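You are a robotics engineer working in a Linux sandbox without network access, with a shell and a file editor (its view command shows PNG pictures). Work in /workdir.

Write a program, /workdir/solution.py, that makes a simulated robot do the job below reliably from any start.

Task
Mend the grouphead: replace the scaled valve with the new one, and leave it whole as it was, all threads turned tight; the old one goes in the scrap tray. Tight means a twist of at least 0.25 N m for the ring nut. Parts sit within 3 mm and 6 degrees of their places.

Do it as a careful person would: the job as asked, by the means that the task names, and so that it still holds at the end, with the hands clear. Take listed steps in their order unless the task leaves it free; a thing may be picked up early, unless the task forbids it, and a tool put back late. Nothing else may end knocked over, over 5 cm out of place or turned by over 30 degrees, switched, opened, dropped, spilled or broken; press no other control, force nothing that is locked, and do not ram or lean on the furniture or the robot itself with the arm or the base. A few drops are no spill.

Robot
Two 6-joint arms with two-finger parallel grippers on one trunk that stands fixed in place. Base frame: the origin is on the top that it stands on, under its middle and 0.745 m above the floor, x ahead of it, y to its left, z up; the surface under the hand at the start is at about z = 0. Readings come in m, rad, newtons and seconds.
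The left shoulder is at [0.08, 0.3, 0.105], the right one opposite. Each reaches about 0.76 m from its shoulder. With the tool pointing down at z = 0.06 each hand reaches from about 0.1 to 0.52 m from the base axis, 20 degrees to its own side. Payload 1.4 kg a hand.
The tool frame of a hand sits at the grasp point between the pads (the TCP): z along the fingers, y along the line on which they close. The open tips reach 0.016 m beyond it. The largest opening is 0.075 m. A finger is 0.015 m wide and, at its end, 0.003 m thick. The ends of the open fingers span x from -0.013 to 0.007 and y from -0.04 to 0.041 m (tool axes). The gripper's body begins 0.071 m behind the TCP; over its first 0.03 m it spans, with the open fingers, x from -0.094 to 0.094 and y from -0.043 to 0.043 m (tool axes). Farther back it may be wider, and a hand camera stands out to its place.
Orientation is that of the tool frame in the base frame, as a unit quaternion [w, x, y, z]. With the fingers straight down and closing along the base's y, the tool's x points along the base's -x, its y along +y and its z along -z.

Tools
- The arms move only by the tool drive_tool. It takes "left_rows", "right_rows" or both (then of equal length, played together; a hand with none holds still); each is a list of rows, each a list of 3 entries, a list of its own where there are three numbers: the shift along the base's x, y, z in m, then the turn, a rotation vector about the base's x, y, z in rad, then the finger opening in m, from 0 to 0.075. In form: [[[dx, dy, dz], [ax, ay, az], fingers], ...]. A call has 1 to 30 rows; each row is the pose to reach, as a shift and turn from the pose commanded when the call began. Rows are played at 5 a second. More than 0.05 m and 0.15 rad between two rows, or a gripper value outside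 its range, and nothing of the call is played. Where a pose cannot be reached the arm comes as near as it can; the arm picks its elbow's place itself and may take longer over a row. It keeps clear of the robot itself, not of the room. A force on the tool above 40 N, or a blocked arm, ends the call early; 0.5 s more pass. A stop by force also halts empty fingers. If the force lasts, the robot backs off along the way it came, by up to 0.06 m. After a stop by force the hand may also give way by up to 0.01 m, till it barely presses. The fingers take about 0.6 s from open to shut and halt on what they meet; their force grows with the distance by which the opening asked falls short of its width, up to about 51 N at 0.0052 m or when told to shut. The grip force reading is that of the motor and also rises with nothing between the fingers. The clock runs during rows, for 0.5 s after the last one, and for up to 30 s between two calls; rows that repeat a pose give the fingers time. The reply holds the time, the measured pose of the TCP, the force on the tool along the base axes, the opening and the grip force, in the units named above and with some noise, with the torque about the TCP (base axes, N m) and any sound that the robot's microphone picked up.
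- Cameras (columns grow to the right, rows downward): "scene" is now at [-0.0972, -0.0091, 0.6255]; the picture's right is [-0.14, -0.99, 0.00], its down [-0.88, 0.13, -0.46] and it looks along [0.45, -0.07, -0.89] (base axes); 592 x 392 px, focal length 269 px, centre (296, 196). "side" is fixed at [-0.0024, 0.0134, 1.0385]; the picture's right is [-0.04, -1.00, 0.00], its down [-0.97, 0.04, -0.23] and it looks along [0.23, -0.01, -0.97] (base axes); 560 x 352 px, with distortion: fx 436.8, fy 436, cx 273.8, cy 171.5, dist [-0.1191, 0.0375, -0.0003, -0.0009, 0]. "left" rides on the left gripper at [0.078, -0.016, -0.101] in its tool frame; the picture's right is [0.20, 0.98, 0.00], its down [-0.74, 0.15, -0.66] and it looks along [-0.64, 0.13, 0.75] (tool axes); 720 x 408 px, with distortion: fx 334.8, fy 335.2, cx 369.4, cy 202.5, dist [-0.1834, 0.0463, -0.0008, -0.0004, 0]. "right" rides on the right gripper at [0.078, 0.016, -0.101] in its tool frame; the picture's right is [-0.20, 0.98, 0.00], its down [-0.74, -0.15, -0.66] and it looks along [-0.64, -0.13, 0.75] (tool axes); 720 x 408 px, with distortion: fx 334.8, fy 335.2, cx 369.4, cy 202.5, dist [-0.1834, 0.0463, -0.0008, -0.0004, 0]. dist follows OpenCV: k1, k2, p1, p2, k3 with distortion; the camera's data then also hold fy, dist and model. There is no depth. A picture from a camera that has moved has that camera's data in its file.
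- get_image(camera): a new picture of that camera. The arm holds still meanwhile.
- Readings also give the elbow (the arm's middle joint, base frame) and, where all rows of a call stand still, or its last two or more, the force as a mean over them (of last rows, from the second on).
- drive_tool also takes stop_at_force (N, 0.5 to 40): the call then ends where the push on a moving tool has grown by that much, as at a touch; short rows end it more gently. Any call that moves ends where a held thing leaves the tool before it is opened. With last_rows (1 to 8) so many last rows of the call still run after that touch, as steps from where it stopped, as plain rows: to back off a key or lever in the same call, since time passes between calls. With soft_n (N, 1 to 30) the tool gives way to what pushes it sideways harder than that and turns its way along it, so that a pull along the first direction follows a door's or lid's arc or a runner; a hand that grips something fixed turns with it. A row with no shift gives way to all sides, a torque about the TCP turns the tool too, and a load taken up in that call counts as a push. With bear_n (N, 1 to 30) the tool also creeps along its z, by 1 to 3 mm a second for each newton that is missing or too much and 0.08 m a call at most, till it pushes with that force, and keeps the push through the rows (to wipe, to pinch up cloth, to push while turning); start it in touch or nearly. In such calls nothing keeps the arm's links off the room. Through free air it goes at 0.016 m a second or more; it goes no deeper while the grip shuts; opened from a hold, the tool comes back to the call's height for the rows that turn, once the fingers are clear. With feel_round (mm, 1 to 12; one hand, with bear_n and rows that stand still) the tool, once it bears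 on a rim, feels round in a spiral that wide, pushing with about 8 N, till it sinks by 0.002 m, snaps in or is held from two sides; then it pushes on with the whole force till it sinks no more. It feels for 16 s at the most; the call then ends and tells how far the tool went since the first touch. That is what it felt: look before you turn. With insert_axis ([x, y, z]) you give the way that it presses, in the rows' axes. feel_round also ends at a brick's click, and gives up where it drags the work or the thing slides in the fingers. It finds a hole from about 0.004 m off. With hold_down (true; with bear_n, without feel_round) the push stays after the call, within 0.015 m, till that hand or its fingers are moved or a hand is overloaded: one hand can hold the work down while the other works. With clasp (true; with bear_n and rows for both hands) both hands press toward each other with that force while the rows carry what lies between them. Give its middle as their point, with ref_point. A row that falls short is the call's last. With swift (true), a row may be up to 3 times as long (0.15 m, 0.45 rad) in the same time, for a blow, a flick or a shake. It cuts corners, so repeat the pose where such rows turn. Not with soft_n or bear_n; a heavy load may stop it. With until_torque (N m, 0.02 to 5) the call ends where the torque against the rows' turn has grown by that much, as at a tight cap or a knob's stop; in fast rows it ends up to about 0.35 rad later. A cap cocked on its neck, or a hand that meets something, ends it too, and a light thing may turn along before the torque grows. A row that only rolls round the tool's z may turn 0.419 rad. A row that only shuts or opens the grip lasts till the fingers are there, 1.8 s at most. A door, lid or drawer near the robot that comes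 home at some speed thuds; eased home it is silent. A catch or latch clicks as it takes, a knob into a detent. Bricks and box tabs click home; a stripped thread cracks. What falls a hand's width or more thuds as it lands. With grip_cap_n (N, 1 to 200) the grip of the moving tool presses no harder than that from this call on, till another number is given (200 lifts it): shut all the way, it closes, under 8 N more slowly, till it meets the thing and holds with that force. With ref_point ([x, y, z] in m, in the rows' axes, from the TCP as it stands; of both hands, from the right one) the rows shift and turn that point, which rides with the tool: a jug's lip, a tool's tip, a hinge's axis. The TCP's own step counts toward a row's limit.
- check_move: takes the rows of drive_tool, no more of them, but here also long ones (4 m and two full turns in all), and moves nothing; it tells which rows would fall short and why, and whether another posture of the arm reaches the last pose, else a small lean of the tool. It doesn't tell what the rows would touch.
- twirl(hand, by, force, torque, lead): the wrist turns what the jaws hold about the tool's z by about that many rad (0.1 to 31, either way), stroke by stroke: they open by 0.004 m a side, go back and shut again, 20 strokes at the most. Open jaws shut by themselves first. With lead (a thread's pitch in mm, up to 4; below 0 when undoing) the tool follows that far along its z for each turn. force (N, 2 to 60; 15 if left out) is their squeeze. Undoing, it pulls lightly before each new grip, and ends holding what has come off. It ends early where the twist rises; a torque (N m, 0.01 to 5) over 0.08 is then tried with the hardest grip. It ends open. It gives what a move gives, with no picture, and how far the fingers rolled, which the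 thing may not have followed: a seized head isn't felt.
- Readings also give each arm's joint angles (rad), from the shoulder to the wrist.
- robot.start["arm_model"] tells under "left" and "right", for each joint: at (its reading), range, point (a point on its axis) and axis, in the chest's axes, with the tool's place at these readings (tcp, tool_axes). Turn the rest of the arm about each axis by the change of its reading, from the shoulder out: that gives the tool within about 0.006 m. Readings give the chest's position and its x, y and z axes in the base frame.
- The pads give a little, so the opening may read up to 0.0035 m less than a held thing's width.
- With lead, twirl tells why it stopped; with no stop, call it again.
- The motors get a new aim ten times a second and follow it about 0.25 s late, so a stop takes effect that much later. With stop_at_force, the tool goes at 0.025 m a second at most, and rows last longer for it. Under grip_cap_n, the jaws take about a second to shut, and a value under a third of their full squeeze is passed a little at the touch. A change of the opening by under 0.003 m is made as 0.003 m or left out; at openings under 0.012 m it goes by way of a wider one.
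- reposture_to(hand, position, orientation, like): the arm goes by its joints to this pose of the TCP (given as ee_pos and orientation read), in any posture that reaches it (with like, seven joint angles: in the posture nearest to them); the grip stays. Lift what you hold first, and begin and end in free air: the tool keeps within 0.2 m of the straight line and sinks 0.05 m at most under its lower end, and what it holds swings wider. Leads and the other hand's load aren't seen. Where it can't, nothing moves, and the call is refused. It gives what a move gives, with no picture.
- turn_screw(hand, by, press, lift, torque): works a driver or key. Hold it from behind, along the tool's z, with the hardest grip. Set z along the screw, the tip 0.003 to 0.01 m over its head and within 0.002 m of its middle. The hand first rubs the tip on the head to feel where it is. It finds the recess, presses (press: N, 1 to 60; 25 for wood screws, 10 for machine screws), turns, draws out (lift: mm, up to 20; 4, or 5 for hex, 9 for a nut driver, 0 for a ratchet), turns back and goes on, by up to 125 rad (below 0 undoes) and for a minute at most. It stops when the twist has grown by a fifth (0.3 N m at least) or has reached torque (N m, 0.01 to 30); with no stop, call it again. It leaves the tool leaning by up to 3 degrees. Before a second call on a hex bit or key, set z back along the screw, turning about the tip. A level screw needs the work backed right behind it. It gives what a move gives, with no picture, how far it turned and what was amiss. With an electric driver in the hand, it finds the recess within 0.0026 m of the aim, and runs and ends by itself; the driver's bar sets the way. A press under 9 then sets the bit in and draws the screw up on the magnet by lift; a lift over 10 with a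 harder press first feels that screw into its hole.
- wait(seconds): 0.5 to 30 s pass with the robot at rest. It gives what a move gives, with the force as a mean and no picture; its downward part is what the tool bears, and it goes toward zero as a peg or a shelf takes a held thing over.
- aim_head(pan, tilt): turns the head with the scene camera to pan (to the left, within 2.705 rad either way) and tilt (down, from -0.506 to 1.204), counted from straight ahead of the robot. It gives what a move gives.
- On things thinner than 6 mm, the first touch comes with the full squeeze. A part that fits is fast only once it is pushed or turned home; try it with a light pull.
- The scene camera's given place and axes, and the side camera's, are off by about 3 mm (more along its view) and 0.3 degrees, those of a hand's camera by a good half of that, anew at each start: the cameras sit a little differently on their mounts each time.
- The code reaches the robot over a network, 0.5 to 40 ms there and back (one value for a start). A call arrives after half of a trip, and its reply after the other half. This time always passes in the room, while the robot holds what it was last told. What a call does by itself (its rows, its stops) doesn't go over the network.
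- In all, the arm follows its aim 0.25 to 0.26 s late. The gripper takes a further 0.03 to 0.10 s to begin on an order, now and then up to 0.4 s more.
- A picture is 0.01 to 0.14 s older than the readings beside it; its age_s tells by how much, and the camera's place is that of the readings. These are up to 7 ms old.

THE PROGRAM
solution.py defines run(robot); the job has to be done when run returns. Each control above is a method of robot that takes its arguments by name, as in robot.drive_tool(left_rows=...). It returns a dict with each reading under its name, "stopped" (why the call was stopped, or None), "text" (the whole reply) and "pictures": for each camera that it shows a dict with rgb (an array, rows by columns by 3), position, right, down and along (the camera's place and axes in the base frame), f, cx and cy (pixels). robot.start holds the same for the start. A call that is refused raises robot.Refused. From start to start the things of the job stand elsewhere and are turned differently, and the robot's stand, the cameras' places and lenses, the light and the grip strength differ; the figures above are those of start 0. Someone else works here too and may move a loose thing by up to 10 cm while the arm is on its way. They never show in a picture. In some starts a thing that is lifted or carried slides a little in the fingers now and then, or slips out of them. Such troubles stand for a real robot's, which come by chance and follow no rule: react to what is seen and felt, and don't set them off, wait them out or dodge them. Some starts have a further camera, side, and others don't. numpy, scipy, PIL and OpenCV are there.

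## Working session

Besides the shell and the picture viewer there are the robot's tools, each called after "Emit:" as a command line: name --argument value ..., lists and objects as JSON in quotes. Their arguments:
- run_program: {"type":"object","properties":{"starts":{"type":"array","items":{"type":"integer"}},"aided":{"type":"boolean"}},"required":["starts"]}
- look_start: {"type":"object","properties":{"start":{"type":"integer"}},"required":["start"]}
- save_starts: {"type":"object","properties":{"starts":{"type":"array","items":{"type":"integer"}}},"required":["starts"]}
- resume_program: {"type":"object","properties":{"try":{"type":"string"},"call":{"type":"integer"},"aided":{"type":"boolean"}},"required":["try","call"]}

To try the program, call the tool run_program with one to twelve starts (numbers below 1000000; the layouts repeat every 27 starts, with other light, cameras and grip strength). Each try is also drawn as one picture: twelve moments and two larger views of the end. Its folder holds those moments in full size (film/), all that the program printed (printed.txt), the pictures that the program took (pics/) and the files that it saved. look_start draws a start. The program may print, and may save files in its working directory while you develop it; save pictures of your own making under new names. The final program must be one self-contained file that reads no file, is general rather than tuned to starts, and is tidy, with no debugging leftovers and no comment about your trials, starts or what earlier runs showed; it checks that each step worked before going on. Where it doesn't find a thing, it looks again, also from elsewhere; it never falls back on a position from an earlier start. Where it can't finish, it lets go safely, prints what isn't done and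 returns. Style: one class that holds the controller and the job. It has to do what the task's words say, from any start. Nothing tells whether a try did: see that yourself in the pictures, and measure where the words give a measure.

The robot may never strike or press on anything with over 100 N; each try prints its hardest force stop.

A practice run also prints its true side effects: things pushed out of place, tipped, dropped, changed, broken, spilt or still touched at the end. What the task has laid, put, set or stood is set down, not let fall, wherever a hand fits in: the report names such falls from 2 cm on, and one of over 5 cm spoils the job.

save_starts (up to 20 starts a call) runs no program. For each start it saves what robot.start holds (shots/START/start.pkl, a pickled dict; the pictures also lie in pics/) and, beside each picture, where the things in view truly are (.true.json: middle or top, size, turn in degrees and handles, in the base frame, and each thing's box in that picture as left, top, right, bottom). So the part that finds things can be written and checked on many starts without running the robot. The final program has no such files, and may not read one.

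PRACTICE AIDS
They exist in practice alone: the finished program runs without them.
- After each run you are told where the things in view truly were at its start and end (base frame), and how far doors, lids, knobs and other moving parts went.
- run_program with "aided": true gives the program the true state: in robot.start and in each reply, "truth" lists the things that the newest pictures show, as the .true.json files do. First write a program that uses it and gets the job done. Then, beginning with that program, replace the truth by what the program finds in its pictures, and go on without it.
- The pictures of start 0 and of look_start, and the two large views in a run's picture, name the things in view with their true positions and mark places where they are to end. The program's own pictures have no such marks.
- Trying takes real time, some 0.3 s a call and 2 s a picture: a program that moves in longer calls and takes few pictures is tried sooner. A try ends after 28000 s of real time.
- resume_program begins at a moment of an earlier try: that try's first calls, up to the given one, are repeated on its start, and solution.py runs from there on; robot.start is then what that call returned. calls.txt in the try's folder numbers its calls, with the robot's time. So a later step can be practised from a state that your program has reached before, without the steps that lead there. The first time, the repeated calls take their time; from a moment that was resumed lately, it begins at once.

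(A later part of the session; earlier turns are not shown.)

```bash
cd /workdir; cp built.py old/built_024.py; cp -r src old/src_024; cat src/b_geometry.py src/c_vision.py
```

```text
# ---------------------------------------------------------------- geometry
# Poses are 4 x 4 matrices; these functions also take stacks of them.

def spin(vector):
    vector = np.asarray(vector, float)
    return Rotation.from_rotvec(vector.reshape(-1, 3)).as_matrix().reshape(vector.shape + (3,))


def pose(position=(0, 0, 0), rotation=np.eye(3)):
    position, rotation = np.asarray(position, float), np.asarray(rotation, float)
    result = np.zeros(np.broadcast_shapes(position.shape[:-1], rotation.shape[:-2]) + (4, 4))
    result[..., :3, :3], result[..., :3, 3], result[..., 3, 3] = rotation, position, 1
    return result


def turn(axis, angle):
    return pose(rotation=spin(np.multiply.outer(angle, axis)))


def rise(height):
    return pose(np.multiply.outer(height, Z))


def flat(place):
    """The pose for (x, y, yaw) on the table."""
    place = np.asarray(place, float)
    return pose(place * [1, 1, 0], spin(place * Z))


def inverse(frame):
    return np.linalg.inv(frame)


def carry(frame, points):
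    return points @ np.swapaxes(frame[..., :3, :3], -1, -2) + frame[..., None, :3, 3]


def length(vector):
    return np.linalg.norm(vector, axis=-1)


def unit(vector):
    return vector / (length(vector)[..., None] + 1e-12)


def turn_between(first, second):
    return Rotation.from_matrix(second[..., :3, :3] @ np.swapaxes(first[..., :3, :3], -1, -2)).as_rotvec()


def aligned(direction, onto):
    """The shortest rotation that takes one direction onto another."""
    axis = np.cross(direction, onto)
    angle = np.arctan2(length(axis), direction @ onto)
    return spin((unit(axis) if length(axis) > 1e-9 else X) * angle)


def blend(first, second, shares):
    """Poses on the straight way from one pose to another."""
    shares = np.asarray(shares, float)[:, None]
    return pose(first[:3, 3] + shares * (second[:3, 3] - first[:3, 3]),
                spin(shares * turn_between(first, second)) @ first[:3, :3])


def box(frame, low, high):
    low, high = np.array(low), np.array(high)
    return inverse(frame @ pose((low + high) / 2)), (high - low) / 2


def cylinder(frame, x, y, bottom, top, radius):
    return inverse(frame @ pose([x, y, (bottom + top) / 2])), np.array([radius, (top - bottom) / 2])


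def distance(solids, points):
    """Signed distance of each point from the nearest of the boxes and cylinders."""
    shape, points = points.shape[:-1], points.reshape(-1, 3).T.astype(np.float32)
    nearest = np.full(points.shape[1], 1.0, np.float32)
    for into, half in solids:
        into = into.astype(np.float32)
        local = np.abs(into[:3, :3] @ points + into[:3, 3:])
        if len(half) == 2:
            local = np.stack([np.hypot(local[0], local[1]), local[2]])
        local -= half[:, None].astype(np.float32)
        nearest = np.minimum(nearest, np.sqrt((np.maximum(local, 0) ** 2).sum(0)) + np.minimum(local.max(0), 0))
    return nearest.reshape(shape)


def in_sight(solids, points, eye, skip=0.004, slack=0.0):
    """Which points the eye sees past the solids."""
    steps = skip + 0.2 * np.linspace(0, 1, 40) ** 2
    way = eye - points
    along = np.minimum(steps, length(way)[:, None])[..., None] * unit(way)[:, None]
    return distance(solids, points[:, None] + along).min(1) > slack


ROUND = turn(Z, np.arange(36) * np.pi / 18)


# -------------------------------------------------------------- kinematics

def read_chain(start, hand):
    """Link offsets, joint axes and limits of an arm with all its joints at zero."""
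    model = start['arm_model'][hand]
    at, points, axes, limits = (np.array(model[key], float)[JOINTS] for key in ('at', 'point', 'axis', 'range'))
    frame = pose(start['chest position'], np.transpose(start['chest axes']))
    for i, (point, axis) in enumerate(zip(points.copy(), axes.copy())):
        points[i], axes[i] = carry(frame, point[None])[0], np.round(frame[:3, :3] @ axis)
        frame = frame @ pose(point) @ turn(unit(axis), -at[i]) @ pose(-point)
    tool = frame @ pose(model['tcp'], np.transpose(model['tool_axes']))
    points[4:, 0], points[:, 1] = points[5, 0], points[0, 1]
    return Record(offsets=np.diff(points, axis=0, prepend=0), axes=axes, limits=limits,
                  tool=pose(tool[:3, 3] - points[5], np.round(tool[:3, :3])))


def link_frames(chain, joints):
    """The frames after each of the six joints, then that of the tool."""
    frames = [np.eye(4)]
    for i in range(6):
        frames.append(frames[-1] @ pose(chain.offsets[i], spin(joints[..., i, None] * chain.axes[i])))
    return frames[1:] + [frames[-1] @ chain.tool]


def solve_joints(chain, tool):
    """Closed-form inverse kinematics; a pose beyond the arm's length gives joints outside their limits."""
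    wrist = tool @ inverse(chain.tool)
    reach = wrist[..., :3, 3] - chain.offsets[0]
    heading = np.arctan2(reach[..., 1], reach[..., 0])
    rest = spin(-heading[..., None] * Z) @ wrist[..., :3, :3]
    side = chain.axes[4, 0]
    pitch = np.arctan2(side * rest[..., 0, 1], side * rest[..., 2, 1]) % (2 * np.pi)
    shoulder, upper, fore, neck = (offset[2] + 1j * offset[0] for offset in chain.offsets[1:5])
    span = reach[..., 2] + 1j * length(reach[..., :2]) - shoulder - neck * np.exp(1j * pitch)
    cosine = (abs(span) ** 2 - abs(upper) ** 2 - abs(fore) ** 2) / (2 * abs(upper * fore))
    elbow = np.where(cosine < 0.98, np.arccos(np.clip(cosine, -1, 1)) - np.angle(fore / upper), -1)
    lift = np.angle(span / (upper + fore * np.exp(1j * elbow)))
    return np.stack([heading * chain.axes[0, 2], lift, elbow, pitch - lift - elbow,
                     np.arccos(np.clip(rest[..., 1, 1], -1, 1)),
                     np.arctan2(side * rest[..., 1, 0], -side * rest[..., 1, 2])], -1)


def joint_room(chain, joints):
    return np.minimum(joints - chain.limits[:, 0], chain.limits[:, 1] - joints).min(-1)


# ------------------------------------------------------------------ vision
# An edge point is a row: position, direction along the edge, outward direction, kind.

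def read_view(picture):
    """A picture with its lens, its given pose and the channels in which edges are sought."""
    rgb = picture['rgb'].astype(np.float32)
    red, green, blue = np.moveaxis(rgb + 12, 2, 0)
    grey = np.log((red + green + blue) / 3)
    smooth, disc = cv2.GaussianBlur(grey, (0, 0), 0.8), cv2.getStructuringElement(cv2.MORPH_ELLIPSE, (9, 9))
    stripes = cv2.morphologyEx(smooth, cv2.MORPH_CLOSE, disc) - cv2.morphologyEx(smooth, cv2.MORPH_OPEN, disc)
    axes = Rotation.from_matrix(np.transpose([picture['right'], picture['down'], picture['along']])).as_matrix()
    return Record(rgb=rgb, frame=pose(picture['position'], axes), blind=np.zeros(grey.shape, np.uint8),
                  focal=np.array([picture['f'], picture.get('fy', picture['f'])]),
                  centre=np.array([picture['cx'], picture['cy']]), lens=np.array(picture.get('dist', np.zeros(5))),
                  channels={DARK: grey, LIGHT: -grey, ANY: grey, BRASS: np.log(blue / green), RED: np.log(green / red),
                            STRIPED: -2 * cv2.GaussianBlur(np.minimum(stripes, 0.3), (0, 0), 1.0)})


def distort(view, xy):
    k1, k2, p1, p2, k3 = view.lens
    x, y = xy[..., 0], xy[..., 1]
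    r2 = np.minimum(x * x + y * y, 4)
    gain = 1 + r2 * (k1 + r2 * (k2 + r2 * k3))
    return np.stack([x * gain + 2 * p1 * x * y + p2 * (r2 + 2 * x * x),
                     y * gain + 2 * p2 * x * y + p1 * (r2 + 2 * y * y)], -1)


def pixels(view, points):
    """Pixels of points given in the camera's frame."""
    return distort(view, points[..., :2] / np.maximum(points[..., 2:], 1e-3)) * view.focal + view.centre


def project(view, points):
    return pixels(view, carry(inverse(view.frame), points))


def on_level(view, pixel, height):
    """Where the rays through pixels meet a level plane."""
    seen = (np.asarray(pixel, float) - view.centre) / view.focal
    xy = seen.copy()
    for _ in range(30):
        xy += seen - distort(view, xy)
    ray = np.concatenate([xy, np.ones_like(xy[..., :1])], -1) @ view.frame[:3, :3].T
    return view.frame[:3, 3] + ray * (height - view.frame[2, 3]) / np.minimum(ray[..., 2:], -1e-3)


def sample(image, pixel, outside=0.0):
    where = pixel.astype(np.float32).reshape(-1, pixel.shape[-2], 2)
    values = cv2.remap(image, where, None, cv2.INTER_LINEAR, borderMode=cv2.BORDER_CONSTANT, borderValue=outside)
    return values.reshape(pixel.shape[:-1] + image.shape[2:])


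def unseen(view, pixel):
    return sample(view.blind, pixel, 1) > 0


def paint(view, image, corners):
    """Fill the convex hull of points, given in the camera's frame, into an image."""
    shares = np.linspace(0, 1, 5)[:, None, None, None]
    points = (corners[:, None] * shares + corners[None] * (1 - shares)).reshape(-1, 3)
    points = points[points[:, 2] > 0.3 * length(points)]
    if len(points) > 2:
        cv2.fillConvexPoly(image, cv2.convexHull(np.round(pixels(view, points)).astype(np.int32)), 1)


def blanked(view, solids, margin):
    """A copy of a view in which the solids are blanked out."""
    blind = view.blind.copy()
    for into, half in solids:
        half = half + margin
        if len(half) == 2:
            corners = np.vstack([circle(z * Z, half[0], ANY, half[0] / 2)[:, :3] for z in (-half[1], half[1])])
        else:
            corners = half * np.array(list(product((-1, 1), repeat=3)))
        paint(view, blind, carry(inverse(into @ view.frame), corners))
    return Record(**{**vars(view), 'blind': blind})


def line(first, last, outward, kind, step):
    first, last = np.array(first, float), np.array(last, float)
    count = max(1, round(length(last - first) / step))
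    points = first + (np.arange(count)[:, None] + 0.5) / count * (last - first)
    return np.hstack([points, np.tile(np.r_[unit(last - first), outward, kind], (count, 1))])


def circle(centre, radius, kind, step):
    count = max(8, round(2 * np.pi * radius / step))
    outward = spin(np.outer(np.arange(count) * 2 * np.pi / count, Z))[:, :, 0]
    return np.hstack([centre + radius * outward, np.cross(Z, outward), outward, np.full((count, 1), kind)])


def block_outline(low, high, rounding, eye, kind, step):
    """The silhouette of a block with rounded edges."""
    corners, axes, edges = (np.array(low) + rounding, np.array(high) - rounding), np.eye(3), []
    for k, side_i, side_j in product(range(3), (0, 1), (0, 1)):
        i, j = (k + 1) % 3, (k + 2) % 3
        first = corners[0].copy()
        first[i], first[j] = corners[side_i][i], corners[side_j][j]
        last = first + axes[k] * (corners[1] - corners[0])
        out_i, out_j = axes[i] * (2 * side_i - 1), axes[j] * (2 * side_j - 1)
        bearing = (eye - first) @ (out_i + 1j * out_j)
        for angle in np.angle(bearing) + np.array([-1, 1]) * np.arccos(min(1, rounding / abs(bearing))):
            if np.cos(angle) > 0 and np.sin(angle) > 0:
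                outward = out_i * np.cos(angle) + out_j * np.sin(angle)
                edges.append(line(first + rounding * outward, last + rounding * outward, outward, kind, step))
    return np.vstack(edges + [np.zeros((0, 10))])


def lathe_solids(frame, sections):
    return [cylinder(frame, 0, 0, bottom, top, radius) for bottom, top, radius, _ in sections]


def lathe_outline(sections, eye, step):
    """The silhouette of a turned part, given as (bottom, top, radius, kind) sections along z."""
    edges, away = [], length(eye[:2])
    for bottom, top, radius, kind in sections:
        if away > 1.1 * radius:
            for angle in np.arctan2(eye[1], eye[0]) + np.array([-1, 1]) * np.arccos(radius / away):
                outward = np.array([np.cos(angle), np.sin(angle), 0])
                edges.append(line(radius * outward + bottom * Z, radius * outward + top * Z, outward, kind, step))
        for height, sign in ((bottom, -1), (top, 1)):
            rim = circle(height * Z, radius, kind, step)
            sight = eye - rim[:, :3]
            contour = ((sight * rim[:, 6:9]).sum(1) > 0) != (sign * sight[:, 2] > 0)
            rim[:, 6:9] = unit(rim[:, 6:9] + sign * Z)
            edges.append(rim[contour])
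    edges = np.vstack(edges)
    solids = lathe_solids(np.eye(4), sections)
    free = distance(solids, edges[:, :3] + 0.0006 * edges[:, 6:9]) > 0.0003
    return edges[free & in_sight(solids, edges[:, :3], eye, 0.001, -0.0002)]


def part_outline(part, eye):
    """A part's edge points. Brass counts double on a part that also mirrors its surroundings."""
    edges = lathe_outline(part.sections, eye, 0.002)
    rings = [circle(height * Z, radius, ANY, 0.002) for height, radius in part.rings if (eye[2] > height) == (height > 0)]
    return np.vstack([edges] + rings + [edges[edges[:, 9] == BRASS]] * (part.sections[-1][3] != BRASS))


def middle_of(part, frame):
    return frame[..., :3, 3] + part.height / 2 * frame[..., :3, 2]


def displaced(part, frame, steps):
    """A part's pose after shifts and turns about its middle; two more numbers may widen and lengthen it."""
    rotation = spin(steps[..., 3:6]) @ frame[:3, :3]
    if steps.shape[-1] > 6:
        rotation = rotation * (1 + steps[..., None, [6, 6, 7]])
    return pose(middle_of(part, frame) + steps[..., :3], rotation) @ rise(-part.height / 2)


def edge_response(view, pixel, normal, kinds, reach):
    """How well each place along each edge point's normal looks like that edge, in half pixels."""
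    offsets = np.arange(-reach - 1, reach + 1.01, 0.5)
    across = pixel[:, None] + offsets[:, None] * normal[:, None]
    along = (normal[:, ::-1] * [1, -1])[:, None]
    response = np.zeros((len(pixel), len(offsets) - 4), np.float32)
    for kind in np.unique(kinds):
        rows = kinds == kind
        profile = sum(sample(view.channels[kind], across[rows] + k * along[rows], np.nan) for k in (-1, 0, 1)) / 3
        step = np.nan_to_num(profile[:, 4:] + profile[:, 3:-1] - profile[:, 1:-3] - profile[:, :-4]) / 2
        response[rows] = np.abs(step) if kind == ANY else step
    return offsets[2:-2], response * ~unseen(view, across[:, 2:-2])


def nearest_peaks(offsets, response, spread):
    """Offset and strength of the best response near the middle of each row."""
    left, middle, right = response[:, :-2], response[:, 1:-1], response[:, 2:]
    merit = middle * ((middle >= left) & (middle > right)) * np.exp(-0.5 * (offsets[1:-1] / spread) ** 2)
    best = np.arange(len(response)), merit.argmax(1)
    left, middle, right = left[best], middle[best], right[best]
    between = np.clip(0.5 * (left - right) / np.minimum(left - 2 * middle + right, -1e-9), -1, 1)
    return offsets[1:-1][best[1]] + 0.5 * between, middle * (merit[best] > 0)


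def linearise(view, bodies, state, basis):
    """Pixels, normals and kinds of the visible edge points, and their shift along each basis column."""
    states = state + 1e-3 * np.vstack([0 * state, basis.T])
    points, edges, owner = [], [], []
    for index, (place, outline) in enumerate(bodies):
        frames = place(states)
        own = outline(inverse(frames[0])[:3, 3])
        own = own[carry(frames[0], own[:, :3])[:, 2] > 0.02]
        ahead, beside = (carry(frames[0], own[:, :3] + 1e-4 * own[:, k:k + 3]) for k in (3, 6))
        points.append(np.concatenate([carry(frames, own[:, :3]), [ahead, beside]]))
        edges.append(own)
        owner += [index] * len(own)
    pixel, kinds = pixels(view, np.concatenate(points, 1)), np.vstack(edges)[:, 9]
    if not len(kinds):
        return None
    normal = unit(pixel[-2] - pixel[0])[:, ::-1] * [1, -1]
    normal *= np.where(((pixel[-1] - pixel[0]) * normal).sum(1) < 0, -1, 1)[:, None]
    shift = ((pixel[1:-2] - pixel[0]) * normal).sum(2).T / 1e-3
    seen = ~unseen(view, pixel[0]) & (np.abs(pixel[0] - view.centre) < view.centre + 20).all(1)
    if seen.sum() < 6:
        return None
    return Record(pixel=pixel[0][seen], normal=normal[seen], kinds=kinds[seen], shift=shift[seen],
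                  owner=np.array(owner)[seen])


def search_edges(view, edges, offset, scale):
    """Sample steps from the prior, shrunk by scale, and home in on the one that covers most edges."""
    reach = int(np.clip(3 * scale * np.percentile(length(edges.shift), 80), 5, 70))
    blur = max(1.0, reach / 12)
    offsets, response = edge_response(view, edges.pixel, edges.normal, edges.kinds, reach)
    response = cv2.dilate(np.clip(response, 0, 0.3), np.ones((1, int(2 * blur) | 1)))
    response = cv2.GaussianBlur(response, (0, 1), 2 * blur)
    axes = np.linalg.svd(edges.shift, full_matrices=False)[2][:10]
    shift, random = edges.shift @ axes.T, np.random.default_rng(0)
    middle, spread = np.zeros(len(axes)), scale ** 2 * np.eye(len(axes))
    for _ in range(6):
        steps = random.multivariate_normal(middle, spread, 1200)
        columns = np.clip(np.round(2 * (steps @ shift.T + reach)).astype(int), 0, len(offsets) - 1)
        merit = response[np.arange(len(response)), columns].mean(1) - 0.0015 * length(offset + steps @ axes) ** 2
        best = steps[np.argsort(-merit)[:30]]
        middle, spread = best.mean(0), 1.5 * np.cov(best.T) + 1e-4 * scale ** 2 * np.eye(len(axes))
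    return best[0] @ axes


def fit_edges(view, bodies, mean, cov, noise=0.7):
    """Refine a Gaussian belief so that the bodies' outlines lie on edges in the picture.

    Each body is a pair of functions: its poses in the camera's frame for a stack of states, and
    its edge points for an eye position. The result also tells how many points found their edge.
    """
    values, vectors = np.linalg.eigh(cov)
    basis = (vectors * np.sqrt(np.maximum(values, 0)))[:, values > 1e-14]
    offset, nothing = np.zeros(basis.shape[1]), np.zeros(len(bodies))
    failed = Record(mean=mean, cov=cov, count=nothing, found=nothing, share=nothing, strength=nothing, surprise=0.0)
    for scale in (1.0, 0.4, 0.15):
        edges = linearise(view, bodies, mean + basis @ offset, basis)
        if edges is None:
            return failed
        if scale * np.percentile(length(edges.shift), 80) < 1.2:
            break
        offset += search_edges(view, edges, offset, scale)
    for reach, width in ((5, 2.0), (4, 1.4), (3, 1.0), (3, 0.9)):
        edges = linearise(view, bodies, mean + basis @ offset, basis)
        if edges is None:
            return failed
        miss, strength = nearest_peaks(*edge_response(view, edges.pixel, edges.normal, edges.kinds, reach), reach / 1.5)
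        trust, step = np.clip((strength - 0.02) / 0.1, 0, 1), 0 * offset
        for _ in range(5):
            weight = trust / (1 + ((miss - edges.shift @ step) / width) ** 2) ** 2 / noise ** 2
            information = (edges.shift.T * weight) @ edges.shift + np.eye(len(offset))
            step = np.linalg.solve(information, (edges.shift.T * weight) @ miss - offset)
        offset += step
    hit = (np.abs(miss - edges.shift @ step) < 1.2) & (strength > 0.05)
    count, found, total = (np.bincount(edges.owner, w, len(bodies)) for w in (None, hit, hit * np.minimum(strength, 0.4)))
    return Record(mean=mean + basis @ offset, cov=basis @ np.linalg.inv(information) @ basis.T, count=count, found=found,
                  share=found / np.maximum(count, 1), strength=total / np.maximum(count, 1), surprise=length(offset))
```

```bash
cd /workdir; cat src/d_core.py
```

```text
# --------------------------------------------------------- controller and job

class Mender:
    """Controls the two arms and mends the grouphead. A step that fails raises RuntimeError."""

    def __init__(self, robot):
        self.robot, self.reading = robot, robot.start
        self.mean = np.r_[ARM_MEAN, ARM_MEAN, 0, 0, 0]
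        self.cov = np.diag(np.r_[ARM_SPREAD, ARM_SPREAD, 0.002, 0.002, 0.01] ** 2)
        self.arms = [self.make_arm(hand, index) for index, hand in enumerate(HANDS)]
        self.board = self.tray = self.leaflet = self.scene = None
        self.tight, self.tried = False, []
        self.parts = [Record(**spec, height=spec['sections'][0][0] + spec['sections'][-1][1], fitted=spec is not NEW_VALVE,
                             frame=None, loosened=0.0, last_seen=None, missed_at=[])
                      for spec in (NUT, COVER, SPRING, OLD_VALVE, NEW_VALVE)]
        self.nut, self.cover, self.spring, self.old_valve, self.new_valve = self.parts

    def make_arm(self, hand, index):
        size = len(ARM_SPREAD)
        arm = Record(name=hand, chain=read_chain(self.robot.start, hand), own=slice(index * size, (index + 1) * size),
                     opening=OPEN, held=None, in_hand=None, width=0.0, resting=False, aim_known=False, play=0 * PLAY,
                     lag=np.outer([-1, 1], [0.003, 0.011, 0.009, 0.009, 0.007, 0.006]))
        arm.joints = self.read_joints(arm)
        arm.aim = arm.joints.copy()
        camera = read_view(self.robot.start['pictures'][hand]).frame
        arm.mount = inverse(link_frames(arm.chain, arm.joints)[-1]) @ camera
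        return arm

    # ---- where things are believed to be

    def read_joints(self, arm):
        """The joint readings, sharpened with the finer reading of the tool's position."""
        joints = np.array(self.reading[arm.name + '_joint angles'])[JOINTS]
        tips = link_frames(arm.chain, joints + 1e-4 * np.eye(7, 6, -1))[-1][:, :3, 3]
        slope = (tips[1:] - tips[0]).T / 1e-4
        miss = self.reading[arm.name + '_ee_pos'] - tips[0]
        return joints + slope.T @ np.linalg.solve(slope @ slope.T + 0.02 * np.eye(3), miss)

    def joint_errors(self, arm, joints, own):
        sag = own[..., SAG] * np.sin(joints[..., 1:4].sum(-1, keepdims=True))
        return own[..., STEADY] + own[..., PASSING] + sag + arm.play

    def true_frames(self, arm, joints, state=None):
        own = (self.mean if state is None else state)[..., arm.own]
        foot = pose(own[..., FOOT])
        return [foot @ frame for frame in link_frames(arm.chain, joints + self.joint_errors(arm, joints, own))]

    def tool(self, arm):
        return self.true_frames(arm, arm.joints)[-1]

    def mount(self, arm, state):
        error = state[..., arm.own][..., MOUNT]
        return arm.mount @ pose(error[..., :3], spin(error[..., 3:]))

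    def camera(self, arm, state):
        return self.true_frames(arm, arm.joints, state)[-1] @ self.mount(arm, state)

    def joints_for(self, arm, tool):
        """The joint readings at which the tool truly has this pose."""
        own = self.mean[arm.own]
        joints = solve_joints(arm.chain, pose(-own[FOOT]) @ tool)
        return joints - self.joint_errors(arm, joints - own[STEADY], own)

    def grouphead(self, state=None):
        return self.board @ flat((self.mean if state is None else state)[..., HEAD])

    def seat(self, part):
        return self.grouphead() @ rise(part.seat + part.loosened)

    def fixtures(self):
        """The grouphead and what is fixed to the board, as solids."""
        head = self.grouphead()
        return [box(head, *PLATE), box(head, *UPRIGHT), box(head, (-0.03, -0.02, 0.02), (0.05, 0.02, 0.072)),
                box(head, (-0.01, -0.043, 0.04), (0.01, 0, 0.06)), box(head, (0.04, -0.038, 0.025), (0.05, 0.038, 0.078)),
                cylinder(head, -0.06, 0, 0.02, 0.07, 0.044), cylinder(head, 0, 0, 0.02, 0.085, 0.023),
                cylinder(head, 0, 0, *MOUTH[0][:3]), cylinder(self.board, *PEG, 0, 0.024, 0.004),
                *(cylinder(self.board, x, y, 0, SOCKET_TOP, 0.0115) for x, y in SOCKETS)]

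    def part_solids(self, but=None):
        frames = [(part, self.seat(part) if part.fitted else part.frame) for part in self.parts if part is not but]
        return [solid for part, frame in frames if frame is not None for solid in lathe_solids(frame, part.sections)]

    def loose_things(self, but=None):
        if self.tray is None:
            return self.part_solids(but)
        (x0, y0, _), (x1, y1, top) = TRAY
        walls = (((x0, y0, 0), (x1, y1, TRAY_FLOOR)), ((x0, y0, 0), (x0 + 0.005, y1, top)), ((x1 - 0.005, y0, 0), (x1, y1, top)),
                 ((x0, y0, 0), (x1, y0 + 0.005, top)), ((x0, y1 - 0.005, 0), (x1, y1, top)))
        return self.part_solids(but) + [box(self.tray, *corners) for corners in walls]

    def leaflet_solid(self):
        """The leaflet or, as long as it is not found, all the room where it may stand."""
        if self.leaflet is None:
            return box(self.board @ pose(0.14 * X) @ turn(Y, LEAFLET_LEAN), (0, -0.45, 0), (0.1, 0.45, 0.3))
        return box(self.leaflet @ turn(Y, LEAFLET_LEAN), (-0.005, -0.215, 0), (0.03, 0.215, 0.3))

    def obstacles(self, but=None):
        """The table, the bounds of the bench, the head's post and all that stands there, as solids."""
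        solids = [box(np.eye(4), (-2, -2, -1), (2, 2, 0)), box(np.eye(4), (-2, -2, 0), (2, BENCH[0], 2)),
                  box(np.eye(4), (-2, BENCH[1], 0), (2, 2, 2)), cylinder(np.eye(4), 0, 0, 0, 0.7, 0.05)]
        if self.board is not None:
            solids += [box(self.board, *BOARD), self.leaflet_solid()] + self.fixtures() + self.loose_things(but)
        return solids

    def other(self, arm):
        return self.arms[arm is self.arms[0]]

    def surroundings(self, arm, but=None):
        """What an arm has to keep clear of while the other one waits aside."""
        other = self.other(arm)
        return self.obstacles(but) + self.arm_solids(other, self.joints_for(other, self.aside(other)))

    def arm_solids(self, arm, joints=None):
        frames = self.true_frames(arm, arm.joints if joints is None else joints)
        solids = [box(frames[-1], (-0.10, -0.07, -0.22), (0.12, 0.07, 0.02))]
        for first, last in zip(frames[1:3], frames[2:4]):
            link = last[:3, 3] - first[:3, 3]
            solids.append(cylinder(pose(first[:3, 3], aligned(Z, link)), 0, 0, -0.05, length(link) + 0.05, 0.06))
        return solids

    def clearance(self, arm, joints, solids, opening=None):
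        """The gap between the arm, with what it holds, and the solids, for a stack of postures."""
        frames = self.true_frames(arm, joints)
        finger = FINGER_BALLS + [0, (arm.opening if opening is None else opening) / 2, 0, 0]
        balls = [finger, finger * [1, -1, 1, 1], HAND_BALLS]
        if arm.held is not None and opening is None:
            for bottom, top, radius, _ in arm.held.sections:
                rims = np.vstack([circle(z * Z, radius, ANY, 1)[:, :3] for z in (bottom, top)])
                balls.append(np.c_[carry(arm.in_hand, rims), np.zeros(len(rims))])
        balls = np.vstack(balls)
        shoulder, elbow, wrist = (frame[..., None, :3, 3] for frame in frames[1:4])
        hand = carry(frames[-1], balls[:, :3])
        forearm = elbow + np.linspace(0, 1, 5)[:, None] * (wrist - elbow)
        gap = (distance(solids, np.concatenate([hand, forearm], -2)) - np.r_[balls[:, 3], [0.055] * 5]).min(-1)
        for link in (elbow - shoulder, -shoulder * Z):
            along = np.clip(((hand - shoulder) * link).sum(-1) / length(link) ** 2, 0, 1)[..., None]
            gap = np.minimum(gap, (length(hand - shoulder - along * link) - balls[:, 3]).min(-1) - 0.045)
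        return gap

    # ---- moving

    def take_reading(self, reply):
        """Note a reply. The errors that depend on the posture fade as an arm moves on."""
        self.reading = reply
        for arm in self.arms:
            joints = self.read_joints(arm)
            kept = np.exp(-length(joints - arm.joints))
            arm.play = np.clip(arm.play + arm.joints - joints, -PLAY, PLAY)
            arm.joints, fade, fresh = joints, np.ones(len(self.mean)), np.zeros(len(self.mean))
            fade[arm.own][PASSING] = kept
            fresh[arm.own][PASSING] = (1 - kept ** 2) * ARM_SPREAD[PASSING] ** 2
            self.mean, self.cov = self.mean * fade, self.cov * np.outer(fade, fade) + np.diag(fresh)

    def drive(self, arm, aims, step, **options):
        """Command the joint aims one after the other. False if the robot ended the move early."""
        way = [arm.aim]
        for aim in aims:
            frames = link_frames(arm.chain, np.linspace(way[-1], aim, 9))[-1]
            rate = max(length(np.diff(frames[:, :3, 3], axis=0)).max() / step,
                       length(turn_between(frames[:-1], frames[1:])).max() / 0.14)
            way += list(np.linspace(way[-1], aim, int(8 * rate) + 2)[1:])
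        way = np.array(way[1:])
        while len(way):
            count = min(len(way), 22)
            frames = link_frames(arm.chain, np.vstack([arm.aim, way[:count]]))[-1]
            rows = [[(frame[:3, 3] - frames[0, :3, 3]).tolist(), turn_between(frames[0], frame).tolist(), arm.opening]
                    for frame in frames[1:]]
            reply = self.robot.drive_tool(**{arm.name + '_rows': rows + rows[-1:] * (count == len(way))}, **options)
            self.take_reading(reply)
            arm.aim, way = way[count - 1], way[count:]
            early = bool(reply['stopped']) or 'out of reach' in reply['text']
            if early:
                arm.aim, arm.aim_known = arm.joints, False
            self.check_hold(arm)
            if early:
                return False
        return True

    def check_hold(self, arm):
        if arm.held is not None and self.reading[arm.name + '_opening'] < arm.width - 0.005:
            part, arm.held = arm.held, None
            self.lose(part, self.tool(arm) @ arm.in_hand)
            raise RuntimeError(f'the {part.name} slipped out of the fingers')

    def renew_aim(self, arm):
        """After a move that ended early, command the pose that the arm has, so that its command is known."""
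        if not arm.aim_known:
            name, aim = arm.name, arm.joints
            try:
                self.take_reading(self.robot.reposture_to(
                    hand=name, position=self.reading[name + '_ee_pos'], orientation=self.reading[name + '_orientation'],
                    like=self.reading[name + '_joint angles']))
                arm.aim, arm.aim_known = aim, True
            except self.robot.Refused:
                return
            self.check_hold(arm)

    def follow(self, arm, way, step=0.035, free=True, **options):
        """Take the joints along a way, each commanded ahead by the lag that its friction causes.

        In free air, the lags that are left at the end are remembered for the next moves.
        """
        first, last, lag = arm.joints, arm.joints.copy(), arm.aim - arm.joints
        sense, aims = np.zeros(6), []
        for joints in way:
            moves = np.abs(joints - last) > 0.002
            sense[moves], last[moves] = np.sign(joints - last)[moves], joints[moves]
            usual = np.where(sense > 0, arm.lag[1], arm.lag[0])
            stuck = free & (np.abs(last - first) < 0.008) & (sense * lag > sense * usual)
            lag = np.where(moves & ~stuck, usual, lag)
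            aims.append(np.clip(last + lag, arm.chain.limits[:, 0] + 0.006, arm.chain.limits[:, 1] - 0.006))
        arm.resting = False
        whole = self.drive(arm, aims, step, **options)
        if whole and free:
            learning = np.array([sense < 0, sense > 0]) & (np.abs(arm.joints - first) > 0.003)
            arm.lag += 0.3 * learning * np.clip(arm.aim - arm.joints - arm.lag, -0.008, 0.008)
        return whole

    def glide(self, arm, tool, step=0.012, **options):
        """Move the tool in a straight line."""
        now = self.tool(arm)
        count = int(max(length(tool[:3, 3] - now[:3, 3]) / step, length(turn_between(now, tool)) / 0.1)) + 1
        way = self.joints_for(arm, blend(now, tool, np.arange(1, count + 1) / count))
        if joint_room(arm.chain, way).min() < -0.02:
            raise RuntimeError(f'the {arm.name} arm does not reach')
        return self.follow(arm, way, 0.02, **options)

    def error(self, arm, tools, goal):
        """Shift and turn from a goal, taken at the fingertips or at the foot of what they hold."""
        point = np.r_[0.01 * Z if arm.held is None else arm.in_hand[:3, 3], 1]
        return np.concatenate([((tools - goal) @ point)[..., :3], turn_between(goal, tools)], -1)

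    def miss(self, arm, tool):
        return self.error(arm, self.tool(arm), tool)[:3]

    def nudge(self, arm, tool, height_weight=1.0, **options):
        """Make a small move with as few joints as will do, since each lands a little off as it slips.

        Returns False, without moving, where no move promises to end nearer.
        """
        weights = np.array([1, 1, height_weight, 0.035, 0.035, 0.006])
        errors = weights * self.error(arm, self.true_frames(arm, arm.joints + 1e-4 * np.eye(7, 6, -1))[-1], tool)
        slope, choices = (errors[1:] - errors[0]).T / 1e-4, []
        for used in product((0, 1), repeat=6):
            step = np.linalg.lstsq(slope * used, -errors[0], rcond=None)[0]
            step[np.abs(step) < 0.0021] = 0
            scatter = 0.002 * length(slope * (step != 0))
            cost = length(errors[0] + slope @ step) ** 2 + length(scatter) ** 2
            if np.abs(step).max() < 0.25 and joint_room(arm.chain, arm.joints + step) > 0.005:
                choices.append((cost, step))
        step = min(choices, key=lambda choice: choice[0], default=(0, np.zeros(6)))[1]
        step += np.sign(step) * PLAY + (step != 0) * arm.play
        return step.any() and self.follow(arm, [arm.joints + step], 0.02, **options)

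    def settle(self, arm, tool, within=0.001):
        """Move the tool to a pose in free air and correct what the friction leaves."""
        if length(self.miss(arm, tool)) > 0.005 or length(turn_between(self.tool(arm), tool)) > 0.05:
            self.glide(arm, tool)
        for _ in range(6):
            if length(self.miss(arm, tool) * [1, 1, 0.6]) < within or not self.nudge(arm, tool, 0.6):
                break

    def relax(self, arm):
        """Command the joints so that they lean on neither side of their friction, and nothing jolts them on."""
        self.drive(arm, [arm.joints + arm.lag.mean(0)], 0.02)

    def squeeze(self, arm, opening, **options):
        """Set the fingers and return the opening that they reach."""
        arm.opening = opening
        self.drive(arm, [arm.aim], 1.0, **options)
        return self.reading[arm.name + '_opening']

    def route(self, arm, goal):
        """Postures that lead to the goal on straight, clear ways in joint space."""
        solids, random = self.obstacles() + self.arm_solids(self.other(arm)), np.random.default_rng(0)
        ends = np.array([arm.joints, goal])
        shares = np.linspace(0, 1, 25)[:, None]

        def clear(first, last, gaps):
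            way = first + shares * (last - first)
            tips = self.true_frames(arm, way)[-1][:, :3, 3]
            grown = [gap + 0.3 * np.maximum(length(tips - tip) - 0.03, 0) for gap, tip in zip(gaps, tips[[0, -1]])]
            return (self.clearance(arm, way, solids) > np.minimum(np.minimum(*grown) - 0.002, 0.022)).all()

        def cost(way):
            return length(np.diff(way, axis=0) * [1, 1, 1, 0.5, 0.3, 0.2]).sum()

        start_gap, goal_gap = self.clearance(arm, ends, solids)
        if clear(*ends, (start_gap, goal_gap)):
            return [goal]
        nodes = ends[0] + random.choice([0, 0.5, 1], (500, 1)) * (ends[1] - ends[0])
        nodes += random.normal(size=nodes.shape) * [0.2, 0.3, 0.3, 0.3, 0.1, 0.2] * random.uniform(0.3, 1.3, (500, 1))
        nodes = nodes[(joint_room(arm.chain, nodes) > 0.04) & (self.clearance(arm, nodes, solids) > 0.03)]
        after_start, before_goal = [], []
        for node in sorted(nodes, key=lambda node: cost([ends[0], node, goal])):
            out, home = clear(ends[0], node, (start_gap, 1)), clear(node, goal, (1, goal_gap))
            if out and home:
                return [node, goal]
            after_start += [node] * bool(out)
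            before_goal += [node] * bool(home)
        for first, second in sorted(product(after_start, before_goal), key=lambda two: cost([ends[0], *two, goal]))[:200]:
            if clear(first, second, (1, 1)):
                return [first, second, goal]
        raise RuntimeError(f'no clear way for the {arm.name} arm')

    def travel(self, arm, tool):
        """Bring the tool to a pose by a clear way."""
        self.renew_aim(arm)
        for node in self.route(arm, self.joints_for(arm, tool)):
            if not self.follow(arm, [node]):
                raise RuntimeError(f'the {arm.name} arm was stopped on its way: {self.reading["stopped"]}')

    def aside(self, arm):
        """The tool pose in which an arm is clear of the work and of the head camera's view."""
        shoulder = arm.chain.offsets[0] * [1, 1, 0]
        headings = np.sign(shoulder[1]) * np.arange(0.7, -0.05, -0.1)
        tools = pose(shoulder) @ turn(Z, headings) @ pose([0.23, 0, 0.15]) @ DOWNWARD
        gaps = self.clearance(arm, self.joints_for(arm, tools), self.obstacles(), OPEN)
        return tools[np.minimum(gaps, 0.04).argmax()]

    def rest(self, arm):
        if not arm.resting:
            self.travel(arm, self.aside(arm))
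            arm.resting = True

    def rate(self, arm, tools, opening, solids):
        """The cost of each series of tool poses (the last stack axis); infinite where one is not feasible.

        Margins that were planned with may be used up once a part is in the hand.
        """
        least_room, least_gap = (0.05, 0.0005) if arm.held is None else (0.015, -0.003)
        joints = self.joints_for(arm, tools)
        room = joint_room(arm.chain, joints).min(-1)
        feasible = (room > least_room) & (np.ptp(joints, axis=-2).max(-1) < 1.0)
        gap = np.full(room.shape, -1.0)
        if feasible.any():
            gap[feasible] = self.clearance(arm, joints[feasible], solids, opening).min(-1)
        cost = 0.15 * joints[..., 0, 5] ** 2 + 0.5 * np.exp(-np.maximum(room, 0) / 0.06) + np.exp(-np.maximum(gap, -0.01) / 0.004)
        return np.where(gap > least_gap, cost, np.inf)
```

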